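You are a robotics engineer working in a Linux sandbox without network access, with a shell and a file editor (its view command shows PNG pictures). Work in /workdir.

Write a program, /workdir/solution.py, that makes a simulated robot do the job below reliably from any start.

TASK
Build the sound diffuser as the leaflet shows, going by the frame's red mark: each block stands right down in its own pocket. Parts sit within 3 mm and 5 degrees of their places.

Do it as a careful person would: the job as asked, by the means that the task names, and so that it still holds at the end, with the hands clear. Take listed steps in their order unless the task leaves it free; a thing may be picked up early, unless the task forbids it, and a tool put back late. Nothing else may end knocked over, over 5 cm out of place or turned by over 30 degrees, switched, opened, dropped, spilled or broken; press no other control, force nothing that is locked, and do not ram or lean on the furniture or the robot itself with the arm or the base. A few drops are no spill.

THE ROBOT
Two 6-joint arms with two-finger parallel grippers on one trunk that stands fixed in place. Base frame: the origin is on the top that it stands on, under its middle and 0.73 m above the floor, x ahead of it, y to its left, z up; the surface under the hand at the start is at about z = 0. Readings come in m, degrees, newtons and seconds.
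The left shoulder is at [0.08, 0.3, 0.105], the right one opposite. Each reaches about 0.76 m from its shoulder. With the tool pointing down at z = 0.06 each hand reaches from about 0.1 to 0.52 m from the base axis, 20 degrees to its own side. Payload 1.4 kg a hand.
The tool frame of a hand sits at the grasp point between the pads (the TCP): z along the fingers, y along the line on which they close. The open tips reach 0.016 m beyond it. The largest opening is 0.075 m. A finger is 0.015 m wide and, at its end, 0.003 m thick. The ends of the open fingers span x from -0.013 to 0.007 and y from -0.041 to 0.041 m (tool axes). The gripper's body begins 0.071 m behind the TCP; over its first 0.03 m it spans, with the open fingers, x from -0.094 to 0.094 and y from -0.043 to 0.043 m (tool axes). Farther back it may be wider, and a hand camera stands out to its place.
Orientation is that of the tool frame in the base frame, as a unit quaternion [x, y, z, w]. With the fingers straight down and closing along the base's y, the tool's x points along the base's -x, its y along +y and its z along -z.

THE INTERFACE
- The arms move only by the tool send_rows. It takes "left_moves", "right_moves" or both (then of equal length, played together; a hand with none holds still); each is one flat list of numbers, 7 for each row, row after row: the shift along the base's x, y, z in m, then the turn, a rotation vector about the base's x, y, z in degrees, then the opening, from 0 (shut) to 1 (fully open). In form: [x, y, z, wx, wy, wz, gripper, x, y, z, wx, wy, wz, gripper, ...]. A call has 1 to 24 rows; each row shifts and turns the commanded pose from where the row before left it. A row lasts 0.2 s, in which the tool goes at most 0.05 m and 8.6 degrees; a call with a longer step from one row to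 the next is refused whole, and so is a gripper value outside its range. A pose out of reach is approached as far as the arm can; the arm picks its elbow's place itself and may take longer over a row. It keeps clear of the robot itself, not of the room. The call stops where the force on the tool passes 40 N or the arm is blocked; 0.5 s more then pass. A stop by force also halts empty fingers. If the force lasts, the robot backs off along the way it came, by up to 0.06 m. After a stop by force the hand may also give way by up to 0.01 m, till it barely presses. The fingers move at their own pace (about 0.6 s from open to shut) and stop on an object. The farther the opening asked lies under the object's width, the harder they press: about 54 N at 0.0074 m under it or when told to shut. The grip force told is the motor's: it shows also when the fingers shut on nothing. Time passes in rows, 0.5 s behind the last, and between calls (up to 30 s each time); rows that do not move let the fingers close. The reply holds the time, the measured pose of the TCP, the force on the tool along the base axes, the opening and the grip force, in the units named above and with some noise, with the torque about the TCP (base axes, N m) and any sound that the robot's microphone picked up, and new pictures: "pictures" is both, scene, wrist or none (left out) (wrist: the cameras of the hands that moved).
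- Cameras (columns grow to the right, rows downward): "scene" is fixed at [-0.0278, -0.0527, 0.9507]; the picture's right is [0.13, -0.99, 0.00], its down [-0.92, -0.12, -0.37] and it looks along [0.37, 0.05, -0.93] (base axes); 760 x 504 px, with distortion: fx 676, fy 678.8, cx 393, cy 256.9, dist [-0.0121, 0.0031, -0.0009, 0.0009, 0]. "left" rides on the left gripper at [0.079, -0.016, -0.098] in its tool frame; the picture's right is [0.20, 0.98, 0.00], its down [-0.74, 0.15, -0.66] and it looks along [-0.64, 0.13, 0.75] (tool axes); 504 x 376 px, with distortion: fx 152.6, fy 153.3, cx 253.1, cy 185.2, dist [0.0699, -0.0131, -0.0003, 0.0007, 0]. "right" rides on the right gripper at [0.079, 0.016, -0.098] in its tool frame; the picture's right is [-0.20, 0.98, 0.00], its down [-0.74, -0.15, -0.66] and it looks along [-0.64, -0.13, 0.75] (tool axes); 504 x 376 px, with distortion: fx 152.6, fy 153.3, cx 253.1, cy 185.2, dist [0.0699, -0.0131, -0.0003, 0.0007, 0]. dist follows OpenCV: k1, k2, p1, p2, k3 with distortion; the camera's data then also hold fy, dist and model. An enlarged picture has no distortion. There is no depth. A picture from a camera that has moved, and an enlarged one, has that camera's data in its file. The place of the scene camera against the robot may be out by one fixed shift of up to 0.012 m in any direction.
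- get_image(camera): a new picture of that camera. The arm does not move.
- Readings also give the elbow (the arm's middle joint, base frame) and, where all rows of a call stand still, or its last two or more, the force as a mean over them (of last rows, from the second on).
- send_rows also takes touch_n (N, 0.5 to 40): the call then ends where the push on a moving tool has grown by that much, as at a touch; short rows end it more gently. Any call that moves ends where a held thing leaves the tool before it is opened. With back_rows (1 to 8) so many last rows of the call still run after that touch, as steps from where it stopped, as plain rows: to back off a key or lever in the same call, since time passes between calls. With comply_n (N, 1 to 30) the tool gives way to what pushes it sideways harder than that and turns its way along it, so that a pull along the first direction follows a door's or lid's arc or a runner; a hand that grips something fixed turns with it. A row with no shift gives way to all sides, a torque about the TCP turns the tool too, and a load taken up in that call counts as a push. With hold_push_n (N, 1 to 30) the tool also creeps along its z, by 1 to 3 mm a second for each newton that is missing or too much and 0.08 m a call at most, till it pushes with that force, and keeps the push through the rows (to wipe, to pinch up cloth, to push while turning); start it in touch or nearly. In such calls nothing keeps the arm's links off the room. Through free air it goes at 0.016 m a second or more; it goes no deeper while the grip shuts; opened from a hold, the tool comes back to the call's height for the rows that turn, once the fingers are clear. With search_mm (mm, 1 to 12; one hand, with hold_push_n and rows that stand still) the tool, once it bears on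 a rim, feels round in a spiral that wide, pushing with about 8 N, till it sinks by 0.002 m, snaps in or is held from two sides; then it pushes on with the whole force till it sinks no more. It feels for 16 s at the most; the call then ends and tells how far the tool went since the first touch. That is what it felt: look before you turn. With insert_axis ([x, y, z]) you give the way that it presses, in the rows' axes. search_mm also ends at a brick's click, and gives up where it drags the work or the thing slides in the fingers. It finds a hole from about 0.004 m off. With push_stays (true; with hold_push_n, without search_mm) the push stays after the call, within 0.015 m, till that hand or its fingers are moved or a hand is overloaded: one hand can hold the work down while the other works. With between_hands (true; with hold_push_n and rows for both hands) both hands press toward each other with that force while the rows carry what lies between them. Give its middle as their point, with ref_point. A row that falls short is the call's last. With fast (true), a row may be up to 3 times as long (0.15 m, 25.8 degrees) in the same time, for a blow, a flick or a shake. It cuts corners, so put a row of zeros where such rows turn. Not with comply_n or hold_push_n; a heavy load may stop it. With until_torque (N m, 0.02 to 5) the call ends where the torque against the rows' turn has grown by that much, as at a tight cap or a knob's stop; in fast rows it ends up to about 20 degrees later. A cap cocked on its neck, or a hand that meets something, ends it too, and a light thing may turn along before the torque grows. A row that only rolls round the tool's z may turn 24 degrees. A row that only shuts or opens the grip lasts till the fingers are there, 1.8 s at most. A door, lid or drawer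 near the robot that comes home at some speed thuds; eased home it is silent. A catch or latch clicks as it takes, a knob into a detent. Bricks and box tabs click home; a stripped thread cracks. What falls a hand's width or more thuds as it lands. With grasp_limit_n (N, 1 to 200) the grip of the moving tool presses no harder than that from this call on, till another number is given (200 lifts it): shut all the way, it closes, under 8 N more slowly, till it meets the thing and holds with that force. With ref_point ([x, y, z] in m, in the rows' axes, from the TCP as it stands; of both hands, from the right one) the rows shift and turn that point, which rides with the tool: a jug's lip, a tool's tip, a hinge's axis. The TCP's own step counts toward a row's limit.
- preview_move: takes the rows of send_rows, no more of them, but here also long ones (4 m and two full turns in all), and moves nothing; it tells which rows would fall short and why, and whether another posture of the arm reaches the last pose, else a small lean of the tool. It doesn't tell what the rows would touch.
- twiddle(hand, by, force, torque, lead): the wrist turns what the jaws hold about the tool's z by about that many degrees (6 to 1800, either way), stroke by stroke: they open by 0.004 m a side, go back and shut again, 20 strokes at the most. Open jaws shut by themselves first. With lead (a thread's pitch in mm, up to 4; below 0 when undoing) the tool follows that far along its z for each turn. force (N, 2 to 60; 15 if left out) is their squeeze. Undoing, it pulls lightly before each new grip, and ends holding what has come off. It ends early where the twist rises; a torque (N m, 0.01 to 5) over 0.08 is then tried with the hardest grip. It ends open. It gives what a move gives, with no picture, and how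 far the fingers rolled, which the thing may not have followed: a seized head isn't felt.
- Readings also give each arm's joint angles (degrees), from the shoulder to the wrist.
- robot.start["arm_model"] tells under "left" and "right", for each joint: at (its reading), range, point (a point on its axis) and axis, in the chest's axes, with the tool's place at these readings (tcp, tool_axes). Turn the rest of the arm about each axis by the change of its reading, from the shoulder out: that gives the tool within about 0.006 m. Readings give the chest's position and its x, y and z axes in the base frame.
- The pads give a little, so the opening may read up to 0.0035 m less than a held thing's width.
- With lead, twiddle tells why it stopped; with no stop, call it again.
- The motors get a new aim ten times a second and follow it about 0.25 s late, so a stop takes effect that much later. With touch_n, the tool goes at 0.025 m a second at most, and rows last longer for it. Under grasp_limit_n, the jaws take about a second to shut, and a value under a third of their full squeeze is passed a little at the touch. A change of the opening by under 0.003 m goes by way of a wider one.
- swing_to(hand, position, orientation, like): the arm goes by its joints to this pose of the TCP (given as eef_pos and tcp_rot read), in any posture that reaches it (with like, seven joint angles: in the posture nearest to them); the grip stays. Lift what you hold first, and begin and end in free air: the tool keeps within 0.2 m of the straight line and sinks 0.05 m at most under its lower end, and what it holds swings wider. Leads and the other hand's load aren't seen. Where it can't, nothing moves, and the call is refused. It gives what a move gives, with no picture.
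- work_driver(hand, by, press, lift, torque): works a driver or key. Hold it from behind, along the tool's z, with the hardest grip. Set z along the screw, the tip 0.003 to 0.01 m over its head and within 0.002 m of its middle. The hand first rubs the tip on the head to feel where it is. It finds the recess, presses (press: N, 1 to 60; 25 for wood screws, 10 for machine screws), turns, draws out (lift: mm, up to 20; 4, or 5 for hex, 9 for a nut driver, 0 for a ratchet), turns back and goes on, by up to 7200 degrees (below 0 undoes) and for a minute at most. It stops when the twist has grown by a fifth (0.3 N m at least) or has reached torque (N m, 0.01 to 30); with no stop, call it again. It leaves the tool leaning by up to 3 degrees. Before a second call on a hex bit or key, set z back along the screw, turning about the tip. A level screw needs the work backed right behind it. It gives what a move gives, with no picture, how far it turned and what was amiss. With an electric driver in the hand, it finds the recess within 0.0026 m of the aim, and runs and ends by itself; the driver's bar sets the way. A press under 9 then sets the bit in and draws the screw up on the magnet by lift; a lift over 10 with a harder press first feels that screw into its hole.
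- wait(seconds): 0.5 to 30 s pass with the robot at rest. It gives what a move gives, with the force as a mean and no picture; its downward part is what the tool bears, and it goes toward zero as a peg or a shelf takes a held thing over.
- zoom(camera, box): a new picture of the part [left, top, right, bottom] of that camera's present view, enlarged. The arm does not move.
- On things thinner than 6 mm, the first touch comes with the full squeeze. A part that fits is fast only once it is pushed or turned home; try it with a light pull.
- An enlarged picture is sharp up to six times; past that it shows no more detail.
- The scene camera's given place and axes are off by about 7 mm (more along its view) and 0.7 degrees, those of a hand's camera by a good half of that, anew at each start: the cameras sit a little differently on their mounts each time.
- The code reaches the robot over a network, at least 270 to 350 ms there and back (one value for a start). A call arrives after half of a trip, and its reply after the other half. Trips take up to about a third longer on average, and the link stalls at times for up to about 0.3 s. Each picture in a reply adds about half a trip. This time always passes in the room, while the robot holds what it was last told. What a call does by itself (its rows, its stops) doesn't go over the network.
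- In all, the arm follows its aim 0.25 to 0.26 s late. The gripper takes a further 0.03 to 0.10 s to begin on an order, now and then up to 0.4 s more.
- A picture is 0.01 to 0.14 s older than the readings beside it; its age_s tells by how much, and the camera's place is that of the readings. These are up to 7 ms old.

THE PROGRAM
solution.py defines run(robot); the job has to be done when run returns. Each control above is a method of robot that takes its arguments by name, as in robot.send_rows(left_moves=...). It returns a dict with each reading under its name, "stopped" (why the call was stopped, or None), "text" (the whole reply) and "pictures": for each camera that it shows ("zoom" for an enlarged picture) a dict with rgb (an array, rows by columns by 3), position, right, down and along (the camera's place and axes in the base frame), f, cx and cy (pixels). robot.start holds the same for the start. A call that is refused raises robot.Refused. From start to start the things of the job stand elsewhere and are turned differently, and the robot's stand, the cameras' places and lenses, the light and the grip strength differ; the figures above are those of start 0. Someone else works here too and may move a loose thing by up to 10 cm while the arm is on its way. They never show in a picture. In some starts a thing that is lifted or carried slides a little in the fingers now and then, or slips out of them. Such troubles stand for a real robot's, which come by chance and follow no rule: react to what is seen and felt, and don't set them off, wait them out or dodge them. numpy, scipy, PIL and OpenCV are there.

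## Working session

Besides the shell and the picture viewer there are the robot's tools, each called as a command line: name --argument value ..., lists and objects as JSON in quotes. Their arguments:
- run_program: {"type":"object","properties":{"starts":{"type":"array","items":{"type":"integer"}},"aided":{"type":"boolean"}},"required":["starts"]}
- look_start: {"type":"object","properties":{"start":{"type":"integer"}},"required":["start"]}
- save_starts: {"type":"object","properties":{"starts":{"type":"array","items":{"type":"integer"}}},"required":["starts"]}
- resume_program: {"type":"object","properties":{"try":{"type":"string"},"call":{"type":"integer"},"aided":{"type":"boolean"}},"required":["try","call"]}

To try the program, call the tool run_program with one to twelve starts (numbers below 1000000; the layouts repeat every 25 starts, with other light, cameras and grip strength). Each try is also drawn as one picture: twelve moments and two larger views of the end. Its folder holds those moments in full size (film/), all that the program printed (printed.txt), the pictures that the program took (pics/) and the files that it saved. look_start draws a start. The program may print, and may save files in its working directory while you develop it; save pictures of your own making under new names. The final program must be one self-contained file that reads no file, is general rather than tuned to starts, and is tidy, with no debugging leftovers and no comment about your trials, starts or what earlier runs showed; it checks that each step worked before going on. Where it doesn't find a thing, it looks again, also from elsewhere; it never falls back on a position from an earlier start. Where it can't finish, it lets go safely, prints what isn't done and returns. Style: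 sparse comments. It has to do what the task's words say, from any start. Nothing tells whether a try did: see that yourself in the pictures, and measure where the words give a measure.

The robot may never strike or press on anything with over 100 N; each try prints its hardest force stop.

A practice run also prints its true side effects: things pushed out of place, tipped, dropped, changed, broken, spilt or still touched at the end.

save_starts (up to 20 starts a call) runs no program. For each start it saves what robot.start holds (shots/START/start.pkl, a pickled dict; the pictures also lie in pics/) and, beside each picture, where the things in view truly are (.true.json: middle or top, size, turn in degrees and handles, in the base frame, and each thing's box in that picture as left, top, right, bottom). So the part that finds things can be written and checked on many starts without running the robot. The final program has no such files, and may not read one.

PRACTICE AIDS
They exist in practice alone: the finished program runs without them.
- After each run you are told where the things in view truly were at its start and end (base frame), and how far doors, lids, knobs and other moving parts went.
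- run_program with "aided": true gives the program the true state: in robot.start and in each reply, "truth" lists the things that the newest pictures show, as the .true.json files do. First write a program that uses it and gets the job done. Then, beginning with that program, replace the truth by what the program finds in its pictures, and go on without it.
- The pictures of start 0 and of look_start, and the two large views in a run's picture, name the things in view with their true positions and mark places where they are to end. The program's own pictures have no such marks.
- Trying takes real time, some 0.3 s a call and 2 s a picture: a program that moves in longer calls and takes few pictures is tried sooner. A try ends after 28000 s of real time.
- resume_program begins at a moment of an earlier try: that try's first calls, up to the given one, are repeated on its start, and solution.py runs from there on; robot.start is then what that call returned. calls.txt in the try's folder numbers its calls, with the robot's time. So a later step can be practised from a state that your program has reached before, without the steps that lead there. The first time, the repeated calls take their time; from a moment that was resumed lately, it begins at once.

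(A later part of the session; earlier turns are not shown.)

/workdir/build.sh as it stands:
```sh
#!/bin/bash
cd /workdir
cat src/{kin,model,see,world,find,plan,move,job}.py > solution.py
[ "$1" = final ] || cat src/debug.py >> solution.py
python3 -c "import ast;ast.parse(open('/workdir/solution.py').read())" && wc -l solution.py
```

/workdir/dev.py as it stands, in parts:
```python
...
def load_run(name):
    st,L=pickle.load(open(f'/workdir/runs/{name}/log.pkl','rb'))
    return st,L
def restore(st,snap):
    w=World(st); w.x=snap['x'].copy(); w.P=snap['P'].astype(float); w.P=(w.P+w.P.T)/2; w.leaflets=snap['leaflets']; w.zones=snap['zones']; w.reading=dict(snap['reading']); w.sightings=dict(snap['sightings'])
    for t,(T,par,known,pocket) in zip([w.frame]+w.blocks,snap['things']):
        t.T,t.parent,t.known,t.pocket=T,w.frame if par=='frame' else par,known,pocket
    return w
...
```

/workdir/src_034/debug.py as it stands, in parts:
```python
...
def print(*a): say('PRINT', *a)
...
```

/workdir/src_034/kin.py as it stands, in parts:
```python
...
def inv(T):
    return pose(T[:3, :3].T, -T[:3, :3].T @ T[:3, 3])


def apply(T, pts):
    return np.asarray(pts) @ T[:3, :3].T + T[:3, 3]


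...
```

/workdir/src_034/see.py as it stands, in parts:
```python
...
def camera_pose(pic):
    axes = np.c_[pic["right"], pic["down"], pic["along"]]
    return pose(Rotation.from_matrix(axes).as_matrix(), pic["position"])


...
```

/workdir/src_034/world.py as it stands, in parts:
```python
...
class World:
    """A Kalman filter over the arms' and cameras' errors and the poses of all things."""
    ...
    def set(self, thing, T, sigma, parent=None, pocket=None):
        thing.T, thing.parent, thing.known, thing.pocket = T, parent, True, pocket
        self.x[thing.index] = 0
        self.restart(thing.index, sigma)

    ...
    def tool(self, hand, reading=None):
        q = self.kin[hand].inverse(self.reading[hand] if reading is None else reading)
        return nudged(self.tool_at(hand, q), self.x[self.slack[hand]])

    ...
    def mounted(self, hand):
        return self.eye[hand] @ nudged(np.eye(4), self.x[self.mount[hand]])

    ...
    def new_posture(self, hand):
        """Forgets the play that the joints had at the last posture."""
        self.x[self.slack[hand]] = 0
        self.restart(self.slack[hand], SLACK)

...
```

```bash
cd /workdir && cat src/see.py
```

```text
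# ---------------------------------------------------------------- pictures

TURNS = 8
# Log colours as brightness, red against green and green against blue; and weighted for finding edges.
TONES = np.array([[1 / 3, 1 / 3, 1 / 3], [1, -1, 0], [0, 1, -1]], np.float32)
EDGE_MIX = np.array([[0.33, 0.45, 0.22], [1.2, -1.2, 0], [0, 0.7, -0.7]], np.float32)
# Each material's tones against the table's, lit and shaded, with their spread.
MATERIALS = {CREAM: [((0.3, -0.06, -0.04), (0.25, 0.04, 0.06)), ((-0.35, 0.02, 0.06), (0.35, 0.05, 0.08))],
             TEAL: [((-0.26, -0.7, -0.3), (0.3, 0.12, 0.08)), ((-0.8, -0.6, -0.22), (0.4, 0.15, 0.08))],
             ORANGE: [((-0.2, 0.35, 0.3), (0.3, 0.06, 0.11)), ((-0.66, 0.4, 0.47), (0.4, 0.06, 0.12)),
                      ((-1.35, 0.31, 0.18), (0.25, 0.055, 0.12))],
             BROWN: [((-0.55, 0.1, -0.08), (0.3, 0.04, 0.08)), ((-1.0, 0.17, 0.04), (0.35, 0.045, 0.1))],
             BLACK: [((-0.5, -0.12, -0.25), (0.3, 0.05, 0.07)), ((-1.1, -0.07, -0.18), (0.3, 0.06, 0.08))],
             RED: [((-0.23, 0.79, -0.22), (0.3, 0.15, 0.1))],
             PAPER: [((0.4, -0.13, -0.23), (0.25, 0.04, 0.05))],
             TABLE: [((-0.05, 0, 0), (0.3, 0.03, 0.05))]}
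# The table's tint against that of white and grey things.
WARMTH = (0.13, 0.23)


def grid(low, high, step):
    return np.stack(np.meshgrid(*map(np.arange, low, high, np.broadcast_to(step, len(low)))), -1).reshape(-1, len(low))


def spread(degrees, mm):
    return np.r_[np.broadcast_to(degrees, 3) * RAD, np.broadcast_to(mm, 3) / 1000]


FIT_FLOOR = np.diag(spread(0.08, 0.12) ** 2)


def camera_pose(pic):
    axes = np.c_[pic["right"], pic["down"], pic["along"]]
    return pose(Rotation.from_matrix(axes).as_matrix(), pic["position"])


def log_colours(rgb):
    return np.log(cv2.GaussianBlur(np.asarray(rgb, np.float32), (0, 0), 0.9) + 12)


def table_tint(pic):
    """The tint of the wood in a wide picture: common on the table, and warmer than the commonest grey."""
    tones = log_colours(pic["rgb"]) @ TONES[1:].T
    c = apply(inv(camera_pose(pic)), grid([0.1, -0.35, 0], [0.42, 0.35, 1e-3], 0.003))
    px = (c[:, :2] / np.maximum(c[:, 2:], 1e-3) * pic["f"] + [pic["cx"], pic["cy"]]).astype(int)
    cols, rows = px[((px >= 0) & (px < tones.shape[1::-1])).all(1)].T
    on_table, tones, bins = tones[rows, cols], tones.reshape(-1, 2), np.arange(-0.2, 0.8, 0.01)
    votes = np.prod([cv2.GaussianBlur(np.histogram2d(*t.T, bins)[0], (0, 0), 2.5) + 0.01
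                     for t in (on_table, tones + WARMTH)], 0)
    tint = bins[list(np.unravel_index(votes.argmax(), votes.shape))]
    for width in (0.08, 0.06):
        wood = (np.abs(tones - tint) < [0.8 * width, width]).all(1)
        if wood.any():
            tint = np.median(tones[wood], 0)
    return tint


def home_in(score, starts, step, tolerance, rounds=7):
    """A random search for the best nudges, ever narrower and stricter."""
    xs = starts
    for k in range(rounds):
        best = xs[np.argsort(-score(xs, tolerance * 0.7 ** k))[:8]]
        xs = np.r_[best, np.repeat(best, 16, 0) + RANDOM.normal(size=(16 * len(best), 6)) * step * 0.7 ** k]
    return best[0]


class Picture:
    """An undistorted picture; T is the camera's pose as far as it is known."""

    def __init__(self, pic, camera, tint, reading=None, tool=None, gap=None):
        self.camera, self.reading = camera, reading
        self.told = self.T = camera_pose(pic)
        self.f, self.centre = pic["f"], np.array([pic["cx"], pic["cy"]])
        rgb = np.asarray(pic["rgb"], np.uint8)
        self.size = np.array(rgb.shape[1::-1])
        usable = np.ones(rgb.shape[:2], np.uint8)
        if pic.get("dist") is not None:
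            lens = np.array([[self.f, 0, pic["cx"]], [0, pic.get("fy", self.f), pic["cy"]], [0, 0, 1]])
            ideal = lens.copy()
            ideal[1, 1] = self.f
            maps = cv2.initUndistortRectifyMap(lens, np.array(pic["dist"], float), None, ideal,
                                               rgb.shape[1::-1], cv2.CV_32FC1)
            rgb = cv2.remap(rgb, *maps, cv2.INTER_CUBIC, borderMode=cv2.BORDER_REPLICATE)
            usable = cv2.remap(usable, *maps, cv2.INTER_NEAREST)
        self.rgb = rgb
        self.inside = cv2.erode(usable, np.ones((5, 5), np.uint8), borderValue=0) > 0
        self.usable = self.inside if tool is None else self.inside & ~self.hand_mask(self.T @ tool, gap)
        self.linear = cv2.GaussianBlur((rgb.astype(np.float32) / 255) ** 2.2, (0, 0), 0.7)
        self.log = log_colours(rgb)
        self.colours = self.colour_maps(tint)
        self.edge_maps = {}

    def hand_mask(self, tool, gap):
        mask = np.zeros(self.size[::-1], np.uint8)
        parts = [finger_corners(gap, s)[k:k + 8] for s in (1, -1) for k in range(0, 4 * len(FINGER) - 4, 4)]
        parts.append(CORNERS * [0.052, 0.064, 0.02] + [-0.046, 0, -0.085])
        parts.append(CORNERS * [0.03, 0.03, 0.03] + [-0.044, 0, -0.12])
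        for part in parts:
            px = self.project(apply(tool, part))[0]
            cv2.fillConvexPoly(mask, cv2.convexHull(np.clip(px, -5e3, 5e3).astype(np.int32)), 1)
        return cv2.distanceTransform(1 - mask, cv2.DIST_L2, 3) < 0.02 * self.f

    def colour_maps(self, tint):
        """How much each pixel looks like each material, from 0 to 1, at half the size."""
        tones = self.log[::2, ::2] @ TONES.T - np.r_[0, tint].astype(np.float32)
        wood = (np.abs(tones[..., 1:]) < [0.035, 0.06]).all(2)
        tones[..., 0] -= np.median(tones[wood, 0]) if wood.mean() > 0.04 else np.percentile(tones[..., 0], 90) - 0.2
        # Where red or green is clipped, a bright material's tones may be this much higher than they look.
        clipped = (self.rgb[::2, ::2, [0, 0, 1]] > 248) * np.float32([0, 0.16, 0.22])

        def off(mean, sigma):
            d = tones - np.float32(mean)
            d = np.maximum(d, np.minimum(d + clipped, 0)) if mean[0] > -0.3 else d
            return ((d / np.float32(sigma)) ** 2).sum(2)

        maps = np.zeros((TABLE + 1,) + wood.shape, np.float32)
        for material, kinds in MATERIALS.items():
            maps[material] = 1 / (1 + (np.min([off(*kind) for kind in kinds], 0) / 7) ** 2)
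        return maps

    def project(self, pts):
        """Pixels and depths of points of the base frame."""
        c = (pts - self.T[:3, 3]) @ self.T[:3, :3]
        depth = np.maximum(c[..., 2], 1e-3)
        return c[..., :2] * (self.f / depth[..., None]) + self.centre, depth

    def cells(self, px):
        px = np.clip(px + 0.5, 0, self.size - 1).astype(np.int32)
        return px[..., 1], px[..., 0]

    def colour_at(self, pts, colour, held=False):
        """How much the points look like the colour, and whether they are in view."""
        rows, cols = self.cells(self.project(pts)[0])
        return self.colours[colour, rows // 2, cols // 2], (self.inside if held else self.usable)[rows, cols]

    def flow(self, px, depth, direction):
        """How a point's pixel moves when the point goes along the direction."""
        d = direction @ self.T[:3, :3]
        return (self.f * d[..., :2] - (px - self.centre) * d[..., 2:]) / depth[..., None]

    def edges(self, level):
        """Edge strength from 0 to 255 for each direction, widened by about 2 ** level pixels."""
        if level not in self.edge_maps:
            maps = self.edges(0) if level else self.sharp_edges()
            width = 2 ** level + 1 if level else 3
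            maps = [cv2.dilate(m, np.ones((width, width), np.uint8)) for m in maps]
            if level:
                maps = [cv2.GaussianBlur(m, (0, 0), 0.3 * width) for m in maps]
            self.edge_maps[level] = np.array(maps)
        return self.edge_maps[level]

    def sharp_edges(self):
        mix = cv2.transform(self.log, EDGE_MIX)
        gx, gy = cv2.Sobel(mix, -1, 1, 0) / 8, cv2.Sobel(mix, -1, 0, 1) / 8
        xx, yy, xy = (cv2.GaussianBlur(m.sum(2), (0, 0), 0.7) for m in (gx * gx, gy * gy, gx * gy))
        span = np.hypot(xx - yy, 2 * xy) + 1e-9
        size = np.sqrt(span)
        ridge = size / cv2.dilate(size, np.ones((3, 3), np.uint8))
        strength = np.clip((size - cv2.blur(size, (9, 9)) / 2) / 0.02 - 0.3, 0, 1) * ridge ** 2
        angles = np.arange(TURNS) * 2 * math.pi / TURNS
        agree = [((yy - xx) * math.cos(a) - 2 * xy * math.sin(a)) / span for a in angles]
        return [(255 * strength * np.clip(3 * a - 1.6, 0, 1)).astype(np.uint8) for a in agree]

    def unhidden(self, pts, solids):
        clear = np.ones(len(pts), bool)
        for boxes, T in solids:
            clear[clear] = ~hidden_by(boxes, T, self.T[:3, 3], pts[clear])
        return clear

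    def match(self, shape, poses, tolerance, clear=True, held=False):
        """For many poses at once: how well edges and colours bear each out, and how much of it shows."""
        R, p, n = poses[:, :3, :3].transpose(0, 2, 1), poses[:, None, :3, 3], len(shape.at)
        clear = np.broadcast_to(clear, len(shape.points))
        eye = (self.T[:3, 3] - p) @ poses[:, :3, :3]
        front1, front2 = ((eye @ m.T)[:, 0] > (m * shape.at).sum(1) for m in (shape.n1, shape.n2))
        px, depth = self.project(shape.at @ R + p)
        cells = self.cells(px)
        tangent = self.flow(px, depth, shape.along @ R)
        turn = np.rint(np.arctan2(tangent[..., 1], tangent[..., 0]) * TURNS / math.pi).astype(int) % TURNS
        weight = ((front1 ^ front2) + 0.4 * (front1 & front2 & shape.crease)) * shape.share
        weight *= np.sqrt(np.abs(tangent).sum(2) * depth / self.f).clip(0, 1)
        seen = weight * (self.inside if held else self.usable)[cells] * clear[:n]
        scale = self.f * (seen / depth).sum() / (seen.sum() + 1e-9)
        level = int(np.clip(round(math.log2(tolerance * scale + 1e-9)), 0, 5))
        edge = (self.edges(level)[(turn,) + cells] * seen).sum(1) / 255 / (seen.sum(1) + 1e-9)
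        like, in_view = self.colour_at(shape.face_at @ R + p, shape.face_colour, held)
        facing = (eye @ shape.face_normal.T)[:, 0] - (shape.face_normal * shape.face_at).sum(1)
        faces = np.clip(facing / np.linalg.norm(eye, axis=2), 0, 1) * in_view * clear[n:]
        colour = (like * faces).sum(1) / (faces.sum(1) + 1e-3)
        return edge * colour, seen.sum(1) / (weight.sum(1) + 1e-9)

    def judge(self, kind, T, solids, held=False):
        shape = FINE[kind]
        score, shown = self.match(shape, T[None], 0.0012, self.unhidden(apply(T, shape.points), solids), held)
        return score[0], shown[0]

    def fit(self, kind, T, doubt, solids, held=False):
        """How well the edges agree, the nudge of T that fits best within the doubt, and what they tell of it."""
        shape, prior, starts = COARSE[kind], np.linalg.inv(doubt), [np.zeros(6)]
        sigma = np.sqrt(np.diag(doubt))
        loose = max(sigma[3:].max(), sigma[:3].max() * shape.radius)
        if loose * self.f / np.linalg.norm(T[:3, 3] - self.T[:3, 3]) > 1.2:
            clear = self.unhidden(apply(T, shape.points), solids)

            def score(xs, tolerance):
                good, shown = self.match(shape, nudge_all(T, xs), tolerance, clear, held)
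                return good * np.minimum(1, 0.5 + 2 * shown) - 0.003 * (xs @ prior * xs).sum(1)

            for _ in range(3 if held else 1):
                xs = RANDOM.multivariate_normal(starts[0], 1.7 * doubt, int(np.clip(loose * 1e5, 200, 3000)))
                starts.append(home_in(score, xs, np.minimum(0.6 * sigma, spread(2.5, 7)), min(loose, 0.01)))
        return max((self.settle(kind, T, x, prior, solids, held) for x in starts), key=lambda fit: fit[0])

    def settle(self, kind, T, x, prior, solids, held):
        for reach in (8, 6) * held + (4, 3, 2, 1.5, 1.5):
            S = nudged(T, x)
            rows, offset, found, due, line = self.measure(kind, S, solids + [(FINE[kind].boxes, S)], reach, held)
            due = due / np.maximum(1, np.bincount(line, due * found)[line] / 3)
            w = found * due / (1 + (offset / (0.4 * reach)) ** 2) ** 1.5 / 0.4 ** 2
            H = rows.T * w @ rows
            H, g = np.split(np.linalg.solve(np.eye(6) + H @ FIT_FLOOR, np.c_[H, rows.T @ (w * offset)]), [6], 1)
            pull = g[:, 0] + H @ x
            x = np.linalg.solve(prior + H, pull)
        due = due / np.maximum(1, np.bincount(line, due)[line] / 3)
        agreement = (found * due) @ np.exp(-offset ** 2) / (due.sum() + 1)
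        return agreement - 0.003 * x @ prior @ x, x, H, pull

    def measure(self, kind, T, solids, reach, held):
        """Finds the edges near where they are expected: how they move with a nudge, and how far off they are."""
        shape = FINE[kind]
        eye = apply(inv(T), self.T[:3, 3]) - shape.at
        eye /= np.linalg.norm(eye, axis=1)[:, None]
        f1, f2 = (eye * shape.n1).sum(1), (eye * shape.n2).sum(1)
        outline = (f1 * f2 < 0) & (np.maximum(f1, f2) > 0.03)
        crease = (np.minimum(f1, f2) > 0.12) & shape.crease
        # A rounded edge shows where the line of sight grazes it; a crease shows at its middle.
        a, b = (np.where(outline, np.abs(f), 1)[:, None] for f in (f2, f1))
        inset = shape.n1 + shape.n2 - (a * shape.n1 + b * shape.n2) / (np.hypot(a, b) + 1e-9)
        pts = apply(T, shape.at - ROUNDING * shape.crease[:, None] * inset)
        px, depth = self.project(pts)
        i = np.flatnonzero((outline | crease) & (self.inside if held else self.usable)[self.cells(px)] & (depth > 0.02))
        i = i[self.unhidden(apply(T, shape.at[i]), solids)]
        if len(i) < 4:
            return np.zeros((0, 6)), *np.zeros((3, 0)), np.zeros(0, int)
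        pts, px, depth = pts[i], px[i], depth[i]
        tangent = self.flow(px, depth, shape.along[i] @ T[:3, :3].T)
        length = np.linalg.norm(tangent, axis=1)
        tangent /= length[:, None] + 1e-9
        normal = tangent[:, ::-1] * [1, -1]
        outward = self.flow(px, depth, (shape.n1[i] + shape.n2[i]) @ T[:3, :3].T)
        normal *= np.where((outward * normal).sum(1) < 0, -1, 1)[:, None]

        steps = np.arange(-2 * math.ceil(reach) - 14, 2 * math.ceil(reach) + 15) / 2
        line = px[:, None] + normal[:, None] * steps[:, None]

        def profile(image):
            return sum(cv2.remap(image, (line + k * tangent[:, None]).astype(np.float32), None, cv2.INTER_LINEAR,
                                 borderMode=cv2.BORDER_REPLICATE) for k in (-1.5, 0, 1.5)) / 3

        logs, linear = profile(self.log), profile(self.linear)
        change = (logs[:, 2:] - logs[:, :-2]) @ EDGE_MIX.T
        size = np.linalg.norm(change, axis=2)
        colour = shape.colour[i]
        size[(colour == STRIP)[:, None] & (change[..., 0] > 0)] = 0
        size[(colour == BLACK)[:, None] & (change[..., 0] < 0)] = 0
        peak = np.zeros_like(size)
        peak[:, 1:-1] = size[:, 1:-1] * (size[:, 1:-1] >= np.maximum(size[:, :-2], size[:, 2:]))
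        peak[:, np.abs(steps[1:-1]) > reach + 0.5] = 0
        merit = peak / (peak + 0.08) * np.exp(-0.5 * (steps[1:-1] / (0.7 * reach)) ** 2)
        k = np.clip(merit.argmax(1), 4, size.shape[1] - 5)
        rows = np.arange(len(i))[:, None]
        strength = peak[rows[:, 0], k]

        # The edge lies where the light, not its logarithm, changes fastest.
        near = k[:, None] + np.arange(-4, 5)
        slope = (linear[:, 2:] - linear[:, :-2])[rows, near]
        scale = linear[rows, near + 1].mean(1, keepdims=True) + 0.004
        slope = (slope * slope[:, 4:5] / scale ** 2).sum(2)
        j = slope[:, 1:-1].argmax(1)[:, None] + 1
        before, top, after = slope[rows, j + [-1, 0, 1]].T
        offset = steps[1:-1][near[rows, j][:, 0]] + 0.25 * np.clip(
            (before - after) / np.minimum(before - 2 * top + after, -1e-12), -1, 1)

        width = ROUNDING * self.f / depth
        mass = size ** 2 * (np.abs(steps[1:-1] - offset[:, None]) < (1.5 + width)[:, None]) + 1e-12
        offset = np.where(outline[i], offset, mass @ steps[1:-1] / mass.sum(1))

        due = np.where(outline[i], 1, 0.6 / (1 + (width / 1.5) ** 2))
        due *= np.minimum(1, length * 0.004 / 3) * np.where(self.usable[self.cells(px)] | (kind == FINGERS), 1, 0.25)
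        pull = np.c_[normal * self.f, -(normal * (px - self.centre)).sum(1)] / depth[:, None] @ self.T[:3, :3].T
        found = np.clip(strength / 0.04 - 0.4, 0, 1)
        return np.c_[np.cross(pts - T[:3, 3], pull), pull], offset, found, due, shape.line[i]
```

```bash
cd /workdir; ls shots | wc -l; ls shots/500000 shots/500000/pics; cat shots/500000/pics/*scene.true.json | head -c 2500
```

```text
133
shots/500000:
pics
start.pkl

shots/500000/pics:
000_left.json
000_left.png
000_left.true.json
000_right.json
000_right.png
000_right.true.json
000_scene.json
000_scene.png
000_scene.true.json
{"time_s": 0.0, "things": [{"name": "diffuser frame", "centre": [0.275, 0.037, 0.016], "size": [0.207, 0.208, 0.032], "yaw": -89.0, "tilt": 0, "foot_top_z": [0.0, 0.033], "box": [291, 211, 431, 349]}, {"name": "short block", "centre": [0.177, -0.158, 0.015], "size": [0.042, 0.042, 0.03], "yaw": -58.0, "tilt": 0, "foot_top_z": [0.0, 0.03], "box": [462, 333, 499, 370]}, {"name": "short block", "centre": [0.113, 0.113, 0.015], "size": [0.042, 0.042, 0.03], "yaw": -77.0, "tilt": 0, "foot_top_z": [0.0, 0.03], "box": [288, 361, 320, 392]}, {"name": "short block", "centre": [0.413, 0.343, 0.015], "size": [0.042, 0.042, 0.03], "yaw": -94.0, "tilt": 0, "foot_top_z": [0.0, 0.03], "box": [178, 167, 203, 199]}, {"name": "short block", "centre": [0.436, 0.119, 0.015], "size": [0.042, 0.042, 0.03], "yaw": -107.0, "tilt": 0, "foot_top_z": [0.0, 0.03], "box": [307, 162, 341, 199]}, {"name": "medium block", "centre": [0.458, -0.029, 0.028], "size": [0.042, 0.042, 0.055], "yaw": -91.0, "tilt": 0, "foot_top_z": [0.0, 0.055], "box": [399, 155, 427, 192]}, {"name": "medium block", "centre": [0.394, -0.152, 0.028], "size": [0.042, 0.042, 0.055], "yaw": -103.0, "tilt": 0, "foot_top_z": [0.0, 0.055], "box":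 [468, 196, 503, 236]}, {"name": "medium block", "centre": [0.157, 0.288, 0.028], "size": [0.042, 0.042, 0.055], "yaw": -114.0, "tilt": 0, "foot_top_z": [0.0, 0.055], "box": [173, 317, 219, 356]}, {"name": "medium block", "centre": [0.312, -0.253, 0.028], "size": [0.042, 0.042, 0.055], "yaw": -77.0, "tilt": 0, "foot_top_z": [0.0, 0.055], "box": [527, 253, 564, 288]}, {"name": "long block", "centre": [0.474, -0.106, 0.04], "size": [0.042, 0.042, 0.08], "yaw": 72.0, "tilt": 0, "foot_top_z": [0.0, 0.08], "box": [443, 140, 480, 189]}, {"name": "long block", "centre": [0.316, 0.208, 0.04], "size": [0.042, 0.042, 0.08], "yaw": -95.0, "tilt": 0, "foot_top_z": [0.0, 0.08], "box": [237, 221, 278, 262]}, {"name": "long block", "centre": [0.323, 0.301, 0.04], "size": [0.042, 0.042, 0.08], "yaw": -107.0, "tilt": 0, "foot_top_z": [0.0, 0.08], "box": [178, 210, 226, 254]}, {"name": "long block", "centre": [0.393, -0.256, 0.04], "size": [0.042, 0.042, 0.08], "yaw": -102.0, "tilt": 0, "foot_top_z": [0.0, 0.08], "box": [530, 198, 573, 242]}, {"name": "extra long block", "centre": [0.482, -0.246, 0.053], "size": [0.042, 0.042, 0.105], "yaw": -96.0, "tilt": 0, "foot_top_z": [0.0, 0.105], "box": [527, 138, 559, 189]}, {"name": "extra long block", "centre": [0.231, -0.254, 0.053], "size": [0.042, 0
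```

```bash
cd /workdir && python3 - <<'EOF'
p='src/kin.py'
s=open(p).read()
head='''"""Builds the sound diffuser: sixteen blocks, each into its pocket of the frame, from the shortest to the longest.

The hands' cameras find the frame and the blocks by fitting their shapes to edges and colours. Every fit also
corrects the arms' and cameras' errors, and every pick and placement is checked in a new picture.
"""
'''
if not s.startswith('"""'): open(p,'w').write(head+s)
EOF
./build.sh final; awk 'length>120' solution.py | head; python3 -m pyflakes solution.py 2>&1 | head; ls start0/pics pics | head -30
```

```text
2065 solution.py
python3.13: No module named pyflakes
pics:

start0/pics:
000_left.json
000_left.png
000_right.json
000_right.png
000_scene.json
000_scene.png
```

View /workdir/runs/034_start500067/film.png

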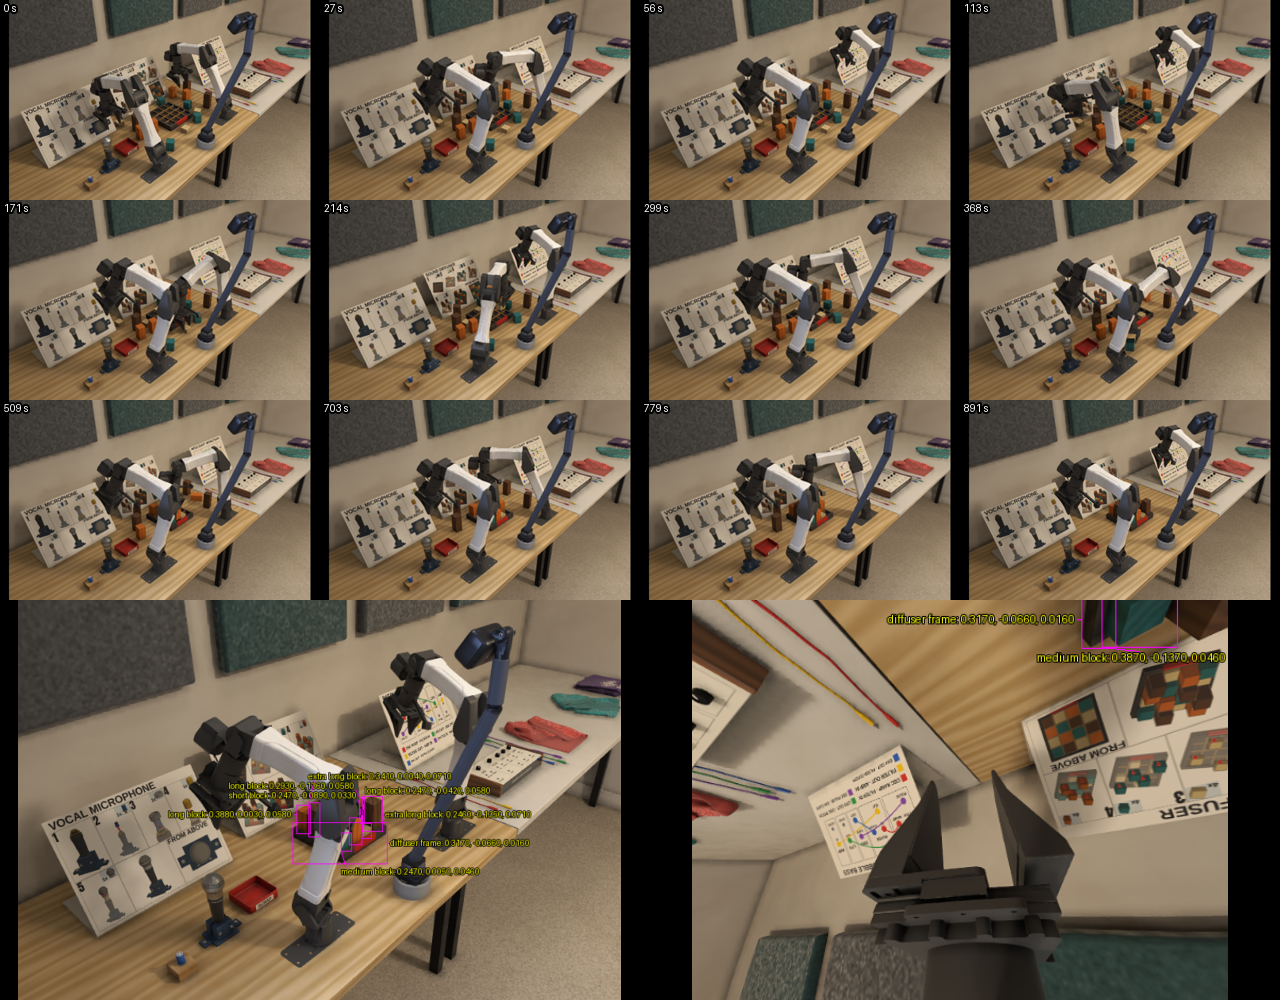

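```bash
cd /workdir && cat > t91.py <<'EOF'
exec(open('dev.py').read())
import glob
tiles=[];done=set()
for f in sorted(glob.glob('runs/0[23]*_start*/log.pkl'))[::-1]:
    name=f.split('/')[1]; lay=int(name.split('start')[1])%25
    if lay in done: continue
    try: st,L=load_run(name)
    except Exception as e: continue
    end=[l for l in L if l[0]=='end']
    if not end or not end[0][3]['leaflets'] or len(L)<300: continue
    s=end[0][3]; fy=s['things'][0][0][1,3]
    T=min(s['leaflets'],key=lambda T:abs(T[1,3]-fy))
    best=None
    ys,zs=np.meshgrid(np.linspace(-0.07,-0.21,150),np.linspace(0.14,0,150))
    P=apply(T,np.stack([0*ys,ys,zs],-1).reshape(-1,3))
    calls={l[1]:l for l in L if l[0]=='call'}
    w=World(st)
    for l in L:
        if l[0]!='look' or l[1]>70: continue
        c=calls[l[1]][4]['pic']; w.x=s['x'].copy(); w.new_posture(l[2])
        C=w.tool(l[2],camera_pose(c)@inv(w.eye[l[2]]))@w.mounted(l[2])
        cc=apply(inv(C),P); px=cc[:,:2]/np.maximum(cc[:,2:],1e-3)*c['f']+[c['cx'],c['cy']]
        im=cv2.imdecode(c['rgb'],1)
        ok=((px>=0)&(px<im.shape[1::-1])).all(1).mean()
        tile=cv2.remap(im,px.reshape(150,150,2).astype('f4'),None,cv2.INTER_LINEAR)
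        sc=ok**4*(tile.max(2).astype(int)-tile.min(2)>35).mean()*cv2.Laplacian(tile,cv2.CV_32F).std()*(tile.mean())
        if best is None or sc>best[0]: best=sc,tile
    t=cv2.resize(best[1],(220,220)); cv2.putText(t,str(lay),(2,16),0,.6,(0,0,255),2); tiles.append((lay,t)); done.add(lay)
tiles=[t for _,t in sorted(tiles,key=lambda x:x[0])]
while len(tiles)%5: tiles.append(0*tiles[0])
cv2.imwrite('m.png',np.vstack([np.hstack(tiles[i:i+5]) for i in range(0,len(tiles),5)])[...,::-1]); print(len(done))
EOF
python3 t91.py; ./build.sh final
```

```text
2065 solution.pyTraceback (most recent call last):
  File "/workdir/t91.py", line 17, in <module>
    w=World(st)
  File "world", line 31, in __init__
    cv2.imwrite('m.png',np.vstack([np.hstack(tiles[i:i+5]) for i in range(0,len(tiles),5)])[...,::-1]); print(len(done))
                                                              ^^^^^^^^^^^^^^^^^^^^
KeyError: 'left'
```

View /workdir/m.png

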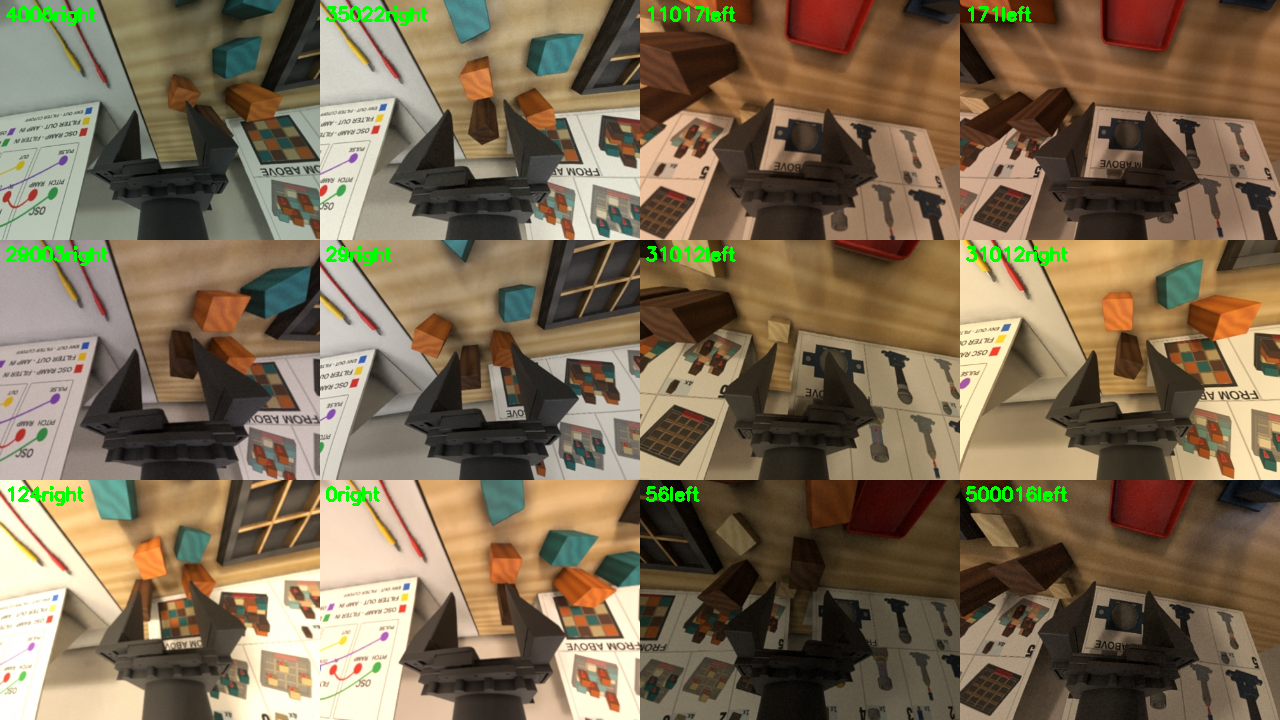

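```bash
cd /workdir && python3 - <<'EOF'
s=open('t91.py').read()
s=s.replace("    w=World(st)\n","    try: w=World(st)\n    except Exception: continue\n")
s=s.replace("    if not end or","    if not end or 'left' not in st['pictures'] or")
open('t91.py','w').write(s)
EOF
python3 t91.py; ./build.sh final
```

```text
25
2065 solution.py
```

View /workdir/m.png

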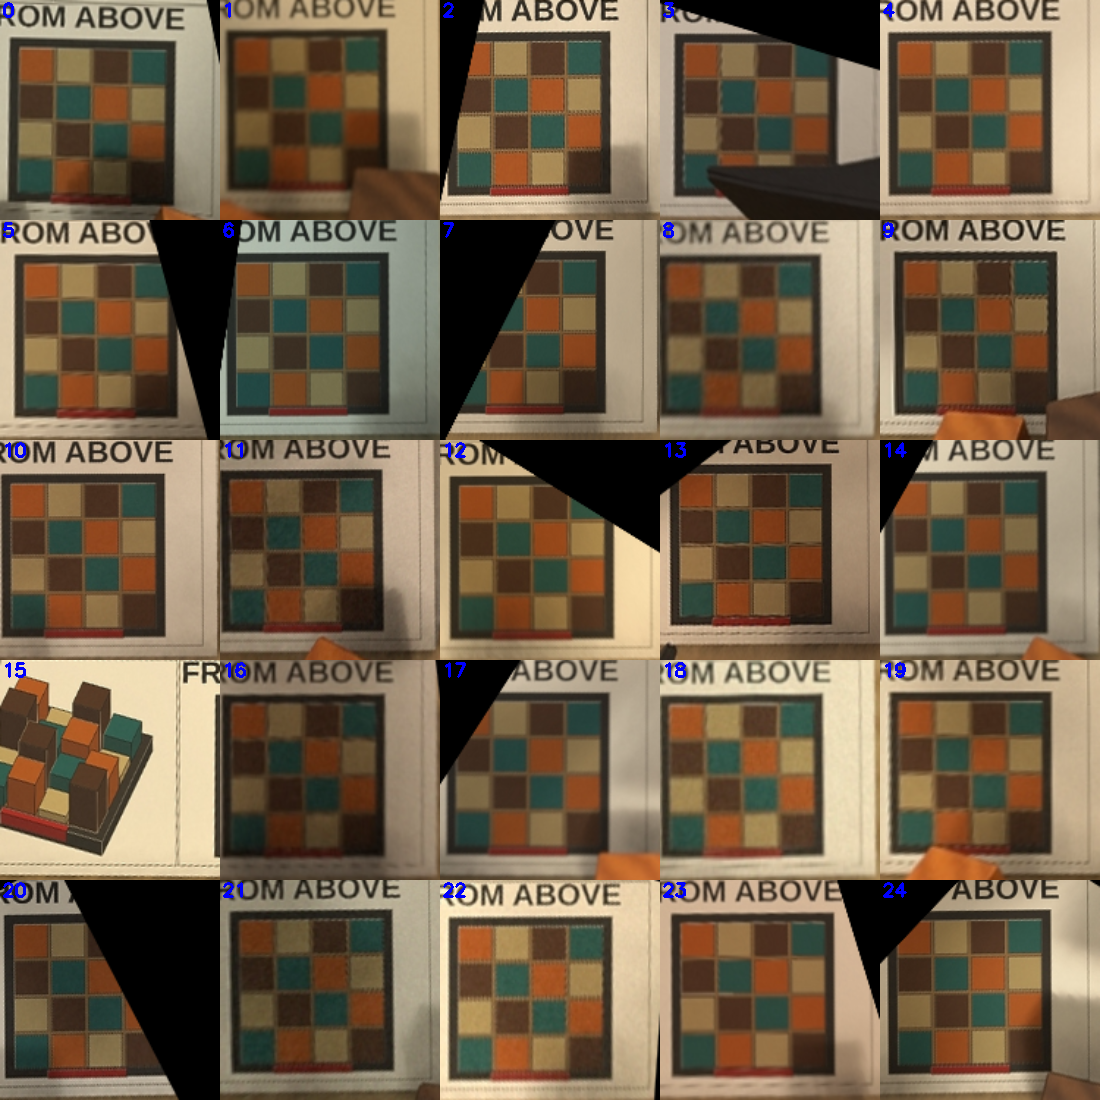

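```bash
cd /workdir && for d in runs/0[23]*_start*; do n=${d##*start}; if [ $((n%25)) = 15 ]; then echo $d; grep -m3 -E "^FOUND" $d/log.txt | cut -c1-200; fi; done; echo; for d in runs/03[4]*_start* runs/027*; do n=${d##*start}; echo -n "$d $((n%25)) "; grep -m1 -E "^FOUND" $d/log.txt | cut -c1-200; done
```

```text
runs/020_start65
FOUND 16 leaflets [[530.0, 44.0], [475.0, 547.0]]
FOUND 16 leaflets [[530.0, 44.0], [475.0, 547.0]]
runs/025_start9015
FOUND 13 faint [[313.0, 267.0, 40.0], [195.0, -215.0, 52.0], [384.0, 290.0, 52.0]] leaflets [[538.0, 174.0], [477.0, 626.0]]
FOUND 15 faint [[195.0, -217.0, 52.0]] leaflets [[538.0, 174.0], [477.0, 626.0]]
FOUND 16 faint [] leaflets [[538.0, 174.0], [477.0, 626.0]]
runs/034_start500065
FOUND 14 faint [[337.0, -242.0, 28.0], [337.0, -242.0, 28.0]] leaflets [[534.0, 173.0], [480.0, 615.0]]
FOUND 15 faint [] leaflets [[534.0, 173.0], [480.0, 615.0]]
FOUND 16 faint [] leaflets [[534.0, 173.0], [480.0, 615.0]]

runs/034_start31012 12 FOUND 13 faint [[255.0, 252.0, 40.0], [393.0, 138.0, 52.0], [414.0, 249.0, 15.0]] leaflets [[445.0, -30.0], [412.0, 500.0]]
runs/034_start500011 11 FOUND 15 faint [[400.0, 222.0, 52.0]] leaflets [[521.0, -67.0], [455.0, 459.0]]
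runs/034_start500016 16 FOUND 14 faint [[182.0, -246.0, 15.0]] leaflets [[524.0, -67.0], [454.0, 449.0]]
runs/034_start500042 17 FOUND 11 faint [[297.0, 196.0, 40.0], [365.0, 161.0, 52.0], [437.0, 89.0, 52.0], [210.0, -324.0, 52.0], [487.0, 193.0, 15.0]] leaflets [[511.0, -64.0], [452.0, 453.0]]
runs/034_start500047 22 FOUND 14 faint [[117.0, -172.0, 52.0], [123.0, -65.0, 15.0]] leaflets [[517.0, -27.0], [465.0, 500.0]]
runs/034_start500049 24 FOUND 15 faint [[559.0, 173.0, 15.0]] leaflets [[498.0, -158.0], [458.0, 453.0]]
runs/034_start500065 15 FOUND 14 faint [[337.0, -242.0, 28.0], [337.0, -242.0, 28.0]] leaflets [[534.0, 173.0], [480.0, 615.0]]
runs/034_start500067 17 FOUND 13 faint [[367.0, 163.0, 52.0], [367.0, 163.0, 52.0], [484.0, 197.0, 15.0]] leaflets [[512.0, -69.0], [453.0, 456.0]]
runs/034_start500068 18 FOUND 14 faint [[298.0, -98.0, 40.0], [204.0, -216.0, 15.0]] leaflets [[527.0, -343.0], [458.0, 141.0]]
runs/034_start500076 1 FOUND 13 faint [[367.0, -240.0, 28.0], [456.0, -219.0, 40.0], [380.0, 206.0, 52.0]] leaflets [[510.0, -108.0], [456.0, 498.0]]
runs/034_start500093 18 FOUND 14 faint [[364.0, -126.0, 52.0], [207.0, -218.0, 15.0]] leaflets [[530.0, -340.0], [461.0, 152.0]]
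runs/034_start500098 23 FOUND 13 faint [[383.0, -144.0, 52.0], [159.0, -600.0, 52.0]] leaflets [[446.0, -270.0], [403.0, 204.0]]
runs/027_start25022 22 FOUND 15 faint [[375.0, 231.0, 52.0]] leaflets [[515.0, -29.0], [464.0, 497.0]]
runs/027_start26011 11 FOUND 13 faint [[292.0, -382.0, 40.0], [399.0, 219.0, 52.0], [567.0, 198.0, 15.0]] leaflets [[521.0, -67.0], [457.0, 458.0]]
runs/027_start27021 21 FOUND 12 faint [[375.0, -257.0, 28.0], [375.0, -258.0, 28.0], [530.0, 198.0, 15.0]] leaflets [[527.0, -70.0], [468.0, 450.0]]
runs/027_start28014 14 FOUND 15 faint [[224.0, -256.0, 52.0]] leaflets [[527.0, -19.0], [465.0, 501.0]]
runs/027_start29003 3 FOUND 14 faint [[329.0, 295.0, 40.0], [398.0, 286.0, 52.0]] leaflets [[512.0, 23.0], [459.0, 545.0]]
runs/027_start30007 7 FOUND 14 faint [[305.0, -225.0, 28.0], [511.0, 305.0, 15.0]] leaflets [[512.0, 46.0], [453.0, 552.0]]
runs/027_start31012 12 runs/027_start32000 0 FOUND 13 faint [[323.0, -253.0, 28.0], [329.0, 305.0, 40.0], [398.0, 277.0, 52.0]] leaflets [[529.0, 52.0], [466.0, 556.0]]
runs/027_start33002 2 FOUND 14 faint [[143.0, -217.0, 52.0]] leaflets [[505.0, 82.0], [456.0, 548.0]]
runs/027_start34019 19 FOUND 15 faint [] leaflets [[516.0, 11.0], [461.0, 550.0]]
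runs/027_start35022 22 FOUND 16 faint [] leaflets [[519.0, -26.0], [470.0, 499.0]]
runs/027_start36011 11 FOUND 16 faint [] leaflets [[518.0, -66.0], [456.0, 456.0]]
```

```bash
cd /workdir && cat dev.py; sed -n 1,40p runs/034_start500065/log.txt | cut -c1-170
```

```text
# dev: everything but the job
import pickle, json, time, glob, sys
for _f in ('kin','model','see','world','find','plan','move','job'): exec(compile(open(f'/workdir/src/{_f}.py').read(),_f,'exec'))
np.set_printoptions(precision=3,suppress=True,linewidth=220)
KN={'short block':0,'medium block':1,'long block':2,'extra long block':3,'diffuser frame':4}
def bodies_of(things):
    return [(KN[t['name']],pose(turns(Z,(t['yaw']+90)*RAD),[*t['centre'][:2],0 if 'frame' in t['name'] else t['centre'][2]])) for t in things if t['name'] in KN]
def montage(ims,cols,path,scale=1.0):
    h=max(i.shape[0] for i in ims); w=max(i.shape[1] for i in ims)
    M=np.zeros(((len(ims)+cols-1)//cols*h,cols*w,3),np.uint8)
    for k,i in enumerate(ims): M[k//cols*h:k//cols*h+i.shape[0],k%cols*w:k%cols*w+i.shape[1]]=i
    if scale!=1: M=cv2.resize(M,None,fx=scale,fy=scale,interpolation=cv2.INTER_AREA)
    cv2.imwrite(path,M[...,::-1])
def draw(P,bodies,z=1,mask=True):
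    im=cv2.resize(P.rgb,None,fx=z,fy=z,interpolation=cv2.INTER_CUBIC)
    if mask: cv2.drawContours(im,cv2.findContours(cv2.resize(P.usable.astype('u1'),None,fx=z,fy=z),cv2.RETR_LIST,cv2.CHAIN_APPROX_NONE)[0],-1,(255,0,255),1)
    sol=[(FINE[k].boxes,T) for k,T in bodies]
    for k,T in bodies:
        pts=apply(T,FINE[k].at); px,d=P.project(pts[P.unhidden(pts,sol)])
        for u in px[(d>.02)&(np.abs(px).max(1)<2000)]: cv2.circle(im,tuple(int(v) for v in ((u+.5)*z-.5)*16),10,(0,255,0) if k<5 else (0,0,255),-1,cv2.LINE_AA,4)
    return im
def mkpic(w,h,p,reading,gap):
    return Picture(p,h,w.tint[h]) if h=='scene' else Picture(p,h,w.tint[h],reading,inv(w.mounted(h)),gap)
def load_run(name):
    st,L=pickle.load(open(f'/workdir/runs/{name}/log.pkl','rb'))
    return st,L
def restore(st,snap):
    w=World(st); w.x=snap['x'].copy(); w.P=snap['P'].astype(float); w.P=(w.P+w.P.T)/2; w.leaflets=snap['leaflets']; w.zones=snap['zones']; w.reading=dict(snap['reading']); w.sightings=dict(snap['sightings'])
    for t,(T,par,known,pocket) in zip([w.frame]+w.blocks,snap['things']):
        t.T,t.parent,t.known,t.pocket=T,w.frame if par=='frame' else par,known,pocket
    return w
def rawpic(L,n):
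    p=dict([l for l in L if l[0]=='call' and l[1]==n][0][4]['pic']); p['rgb']=cv2.imdecode(p['rgb'],1); return p
def at_look(st,L,n):
    l=[l for l in L if l[0]=='look' and l[1]==n][0]; w=restore(st,l[3]); P=mkpic(w,l[2],rawpic(L,n),w.reading[l[2]],l[4]); P.T=w.camera(P); return w,P
def bodies(w): return [(t.kind,w.pose(t)) for t in w.things()]
def truth0(st,L):
    tr={}
    for t in st.get('truth') or []: tr[(t['name'],*np.round(t['centre'],2))]=t
    for l in L:
        if l[0]=='pick': break
        if l[0]=='call':
            for t in l[4].get('truth') or []: tr[(t['name'],*np.round(t['centre'],2))]=t
    return bodies_of(tr.values())
def job_at(name,k=-1,tag='detour'):
    st,L=load_run(name); l=[l for l in L if l[0]==tag][k]; w=restore(st,l[3])
    j=Job.__new__(Job); j.world=w; j.eyes=[]
    d=[l for l in L if l[0]=='detour']
    if d: j.spots,j.bare=d[0][4],d[0][5]
    class A:
        world=w
        def allows(s,h,c): return Planner(w,h,OPEN_GAP).own_room(np.array(c)).min()>0
        def q(s,h): return w.kin[h].inverse(w.reading[h])
    j.arms=A(); return j,w,st,L
def top(w,extra=(),c=(.35,.0),s=900,n=700):
    im=np.full((n,n,3),255,np.uint8)
    def P(p): return np.c_[n/2-(p[:,1]-c[1])*s,n/2-(p[:,0]-c[0])*s].astype(np.int32)
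    cols=[(220,200,120),(0,140,140),(230,110,20),(90,50,20),(60,60,60)]
    for T,b in [(T,LEAFLET) for T in w.leaflets]:
        q=apply(T,(b[0]+b[1])/2+CORNERS*(b[1]-b[0])/2); cv2.polylines(im,[cv2.convexHull(P(q[q[:,2]>-.01]))],1,(150,150,255),1)
    for t in w.things():
        b=FINE[t.kind].bounds; cv2.fillConvexPoly(im,cv2.convexHull(P(apply(w.pose(t),(b[0]+b[1])/2+CORNERS*(b[1]-b[0])/2))),cols[t.kind])
    for h in HANDS: cv2.circle(im,tuple(P(w.foot(h)[None])[0].tolist()),int(.036*s),(0,0,0),1)
    for pts in extra:
        for u,z in zip(P(pts),pts[:,2]): cv2.circle(im,tuple(u.tolist()),1,(255,int(np.clip(z*1500,0,255)),255) if z>.04 else (255,0,0),-1)
    return im
def yaw_of(T):
    return math.atan2(T[1, 0], T[0, 0])


def wrap(a, period=2 * math.pi):
    return (a + period / 2) % period - period / 2


      see fingers True 0.74/0.89 [-5.1, -0.4, 4.6] [0.0, -0.7, 0.1]
  #1 t3 l 10   tcp [296.0, 363.0, 269.0] miss [0.9, -0.2, -1.4] F [0.5, -0.5, 0.3] gap 0.0749 
      see fingers True 0.70/0.93 [-4.7, -2.4, 5.7] [-0.1, -0.5, -0.4]
  #2 t6 r 10   tcp [296.0, -363.0, 271.0] miss [0.6, -0.4, 0.4] F [0.6, 0.0, 1.1] gap 0.0749 
FIND FRAME ()
VIEW left [365.0, 84.0, 0.0]
  #4 t11 l 13   tcp [385.0, 148.0, 319.0] miss [-2.4, 1.3, 1.5] F [-0.1, 0.9, 0.3] gap 0.0749 
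  #5 look l f 349 drift [0.0, 0.6, 0.2]
      see frame True 0.62/0.92 [0.4, -2.6, -4.3] [0.6, 5.7, 2.0]
VIEW left [339.0, 46.0, 0.0]
  #6 t14 l 8   tcp [288.0, -36.0, 322.0] miss [1.3, -2.1, 0.1] F [-0.4, 0.6, -1.3] gap 0.0749 
  #7 look l f 387 drift [-0.3, 0.2, 0.3]
      see frame True 0.79/0.94 [9.2, 14.6, -2.7] [1.2, 0.6, -0.3]
VIEW left [180.0, 266.0, 0.0]
  #8 t20 l 23   tcp [263.0, 244.0, 260.0] miss [2.4, 0.2, 0.5] F [0.3, -0.3, 0.6] gap 0.0749 
  #9 look l f 342 drift [-0.9, 0.4, -0.5]
      see frame True 0.77/0.79 [-7.6, 5.0, -7.9] [1.2, 1.1, 0.4]
VIEW left [420.0, 266.0, 0.0]
  #10 t23 l 8   tcp [397.0, 297.0, 297.0] miss [-1.4, -0.8, -1.7] F [-1.1, 0.6, -2.5] gap 0.0749 
  #11 look l f 360 drift [-0.4, 0.7, -0.1]
      see frame True 0.65/0.95 0.65/0.94 [2.6, 3.0, -2.2] [0.4, -0.2, 0.2]
VIEW left [450.0, 46.0, 0.0]
  #12 t27 l 11   tcp [350.0, -3.0, 229.0] miss [0.8, -0.4, 1.8] F [0.8, -2.6, 0.5] gap 0.0749 
  #13 look l f 367 drift [0.1, 1.3, -0.1]
      see frame True 0.61/0.98 0.61/0.98 [0.1, -2.4, -0.4] [-0.6, 0.2, -0.1]
VIEW left [120.0, 46.0, 0.0]
  #15 t38 l 41   tcp [91.0, -40.0, 255.0] miss [0.1, -0.7, -0.9] F [0.8, -0.6, 0.0] gap 0.0749 
  #16 look l f 379 drift [0.2, -0.0, 0.2]
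      see frame True 0.77/0.90 [-0.4, -2.8, 0.8] [-0.2, -0.1, -0.1]
VIEW right [339.0, 46.0, 0.0]
  #17 t42 l 16   tcp [313.0, 366.0, 282.0] miss [-1.2, -0.0, -2.2] F [-0.2, -0.2, 1.2] gap 0.0749 
  #18 t48 r 23   tcp [393.0, -60.0, 249.0] miss [-1.9, -0.7, -0.2] F [0.7, -0.9, -1.4] gap 0.0749 
  #19 look r f 397 drift [1.1, 0.2, -0.1]
      see frame True 0.71/0.94 0.70/0.95 [-7.4, 15.4, 4.5] [1.9, -1.4, -3.5]
VIEW right [339.0, 46.0, 0.0]
  #20 t52 r 9   tcp [384.0, 11.0, 226.0] miss [1.4, -1.2, -1.0] F [-2.8, -2.2, -2.6] gap 0.0749 
  #21 look r f 324 drift [1.3, 0.9, 0.1]
      see frame True 0.71/0.92 0.72/0.92 [-1.4, 1.5, 0.9] [-0.1, 0.1, 0.0]
VIEW right [420.0, -174.0, 0.0]
  #23 t63 r 46   tcp [418.0, -279.0, 218.0] miss [-2.2, 2.1, 0.4] F [0.7, -0.7, 0.4] gap 0.0749 
```

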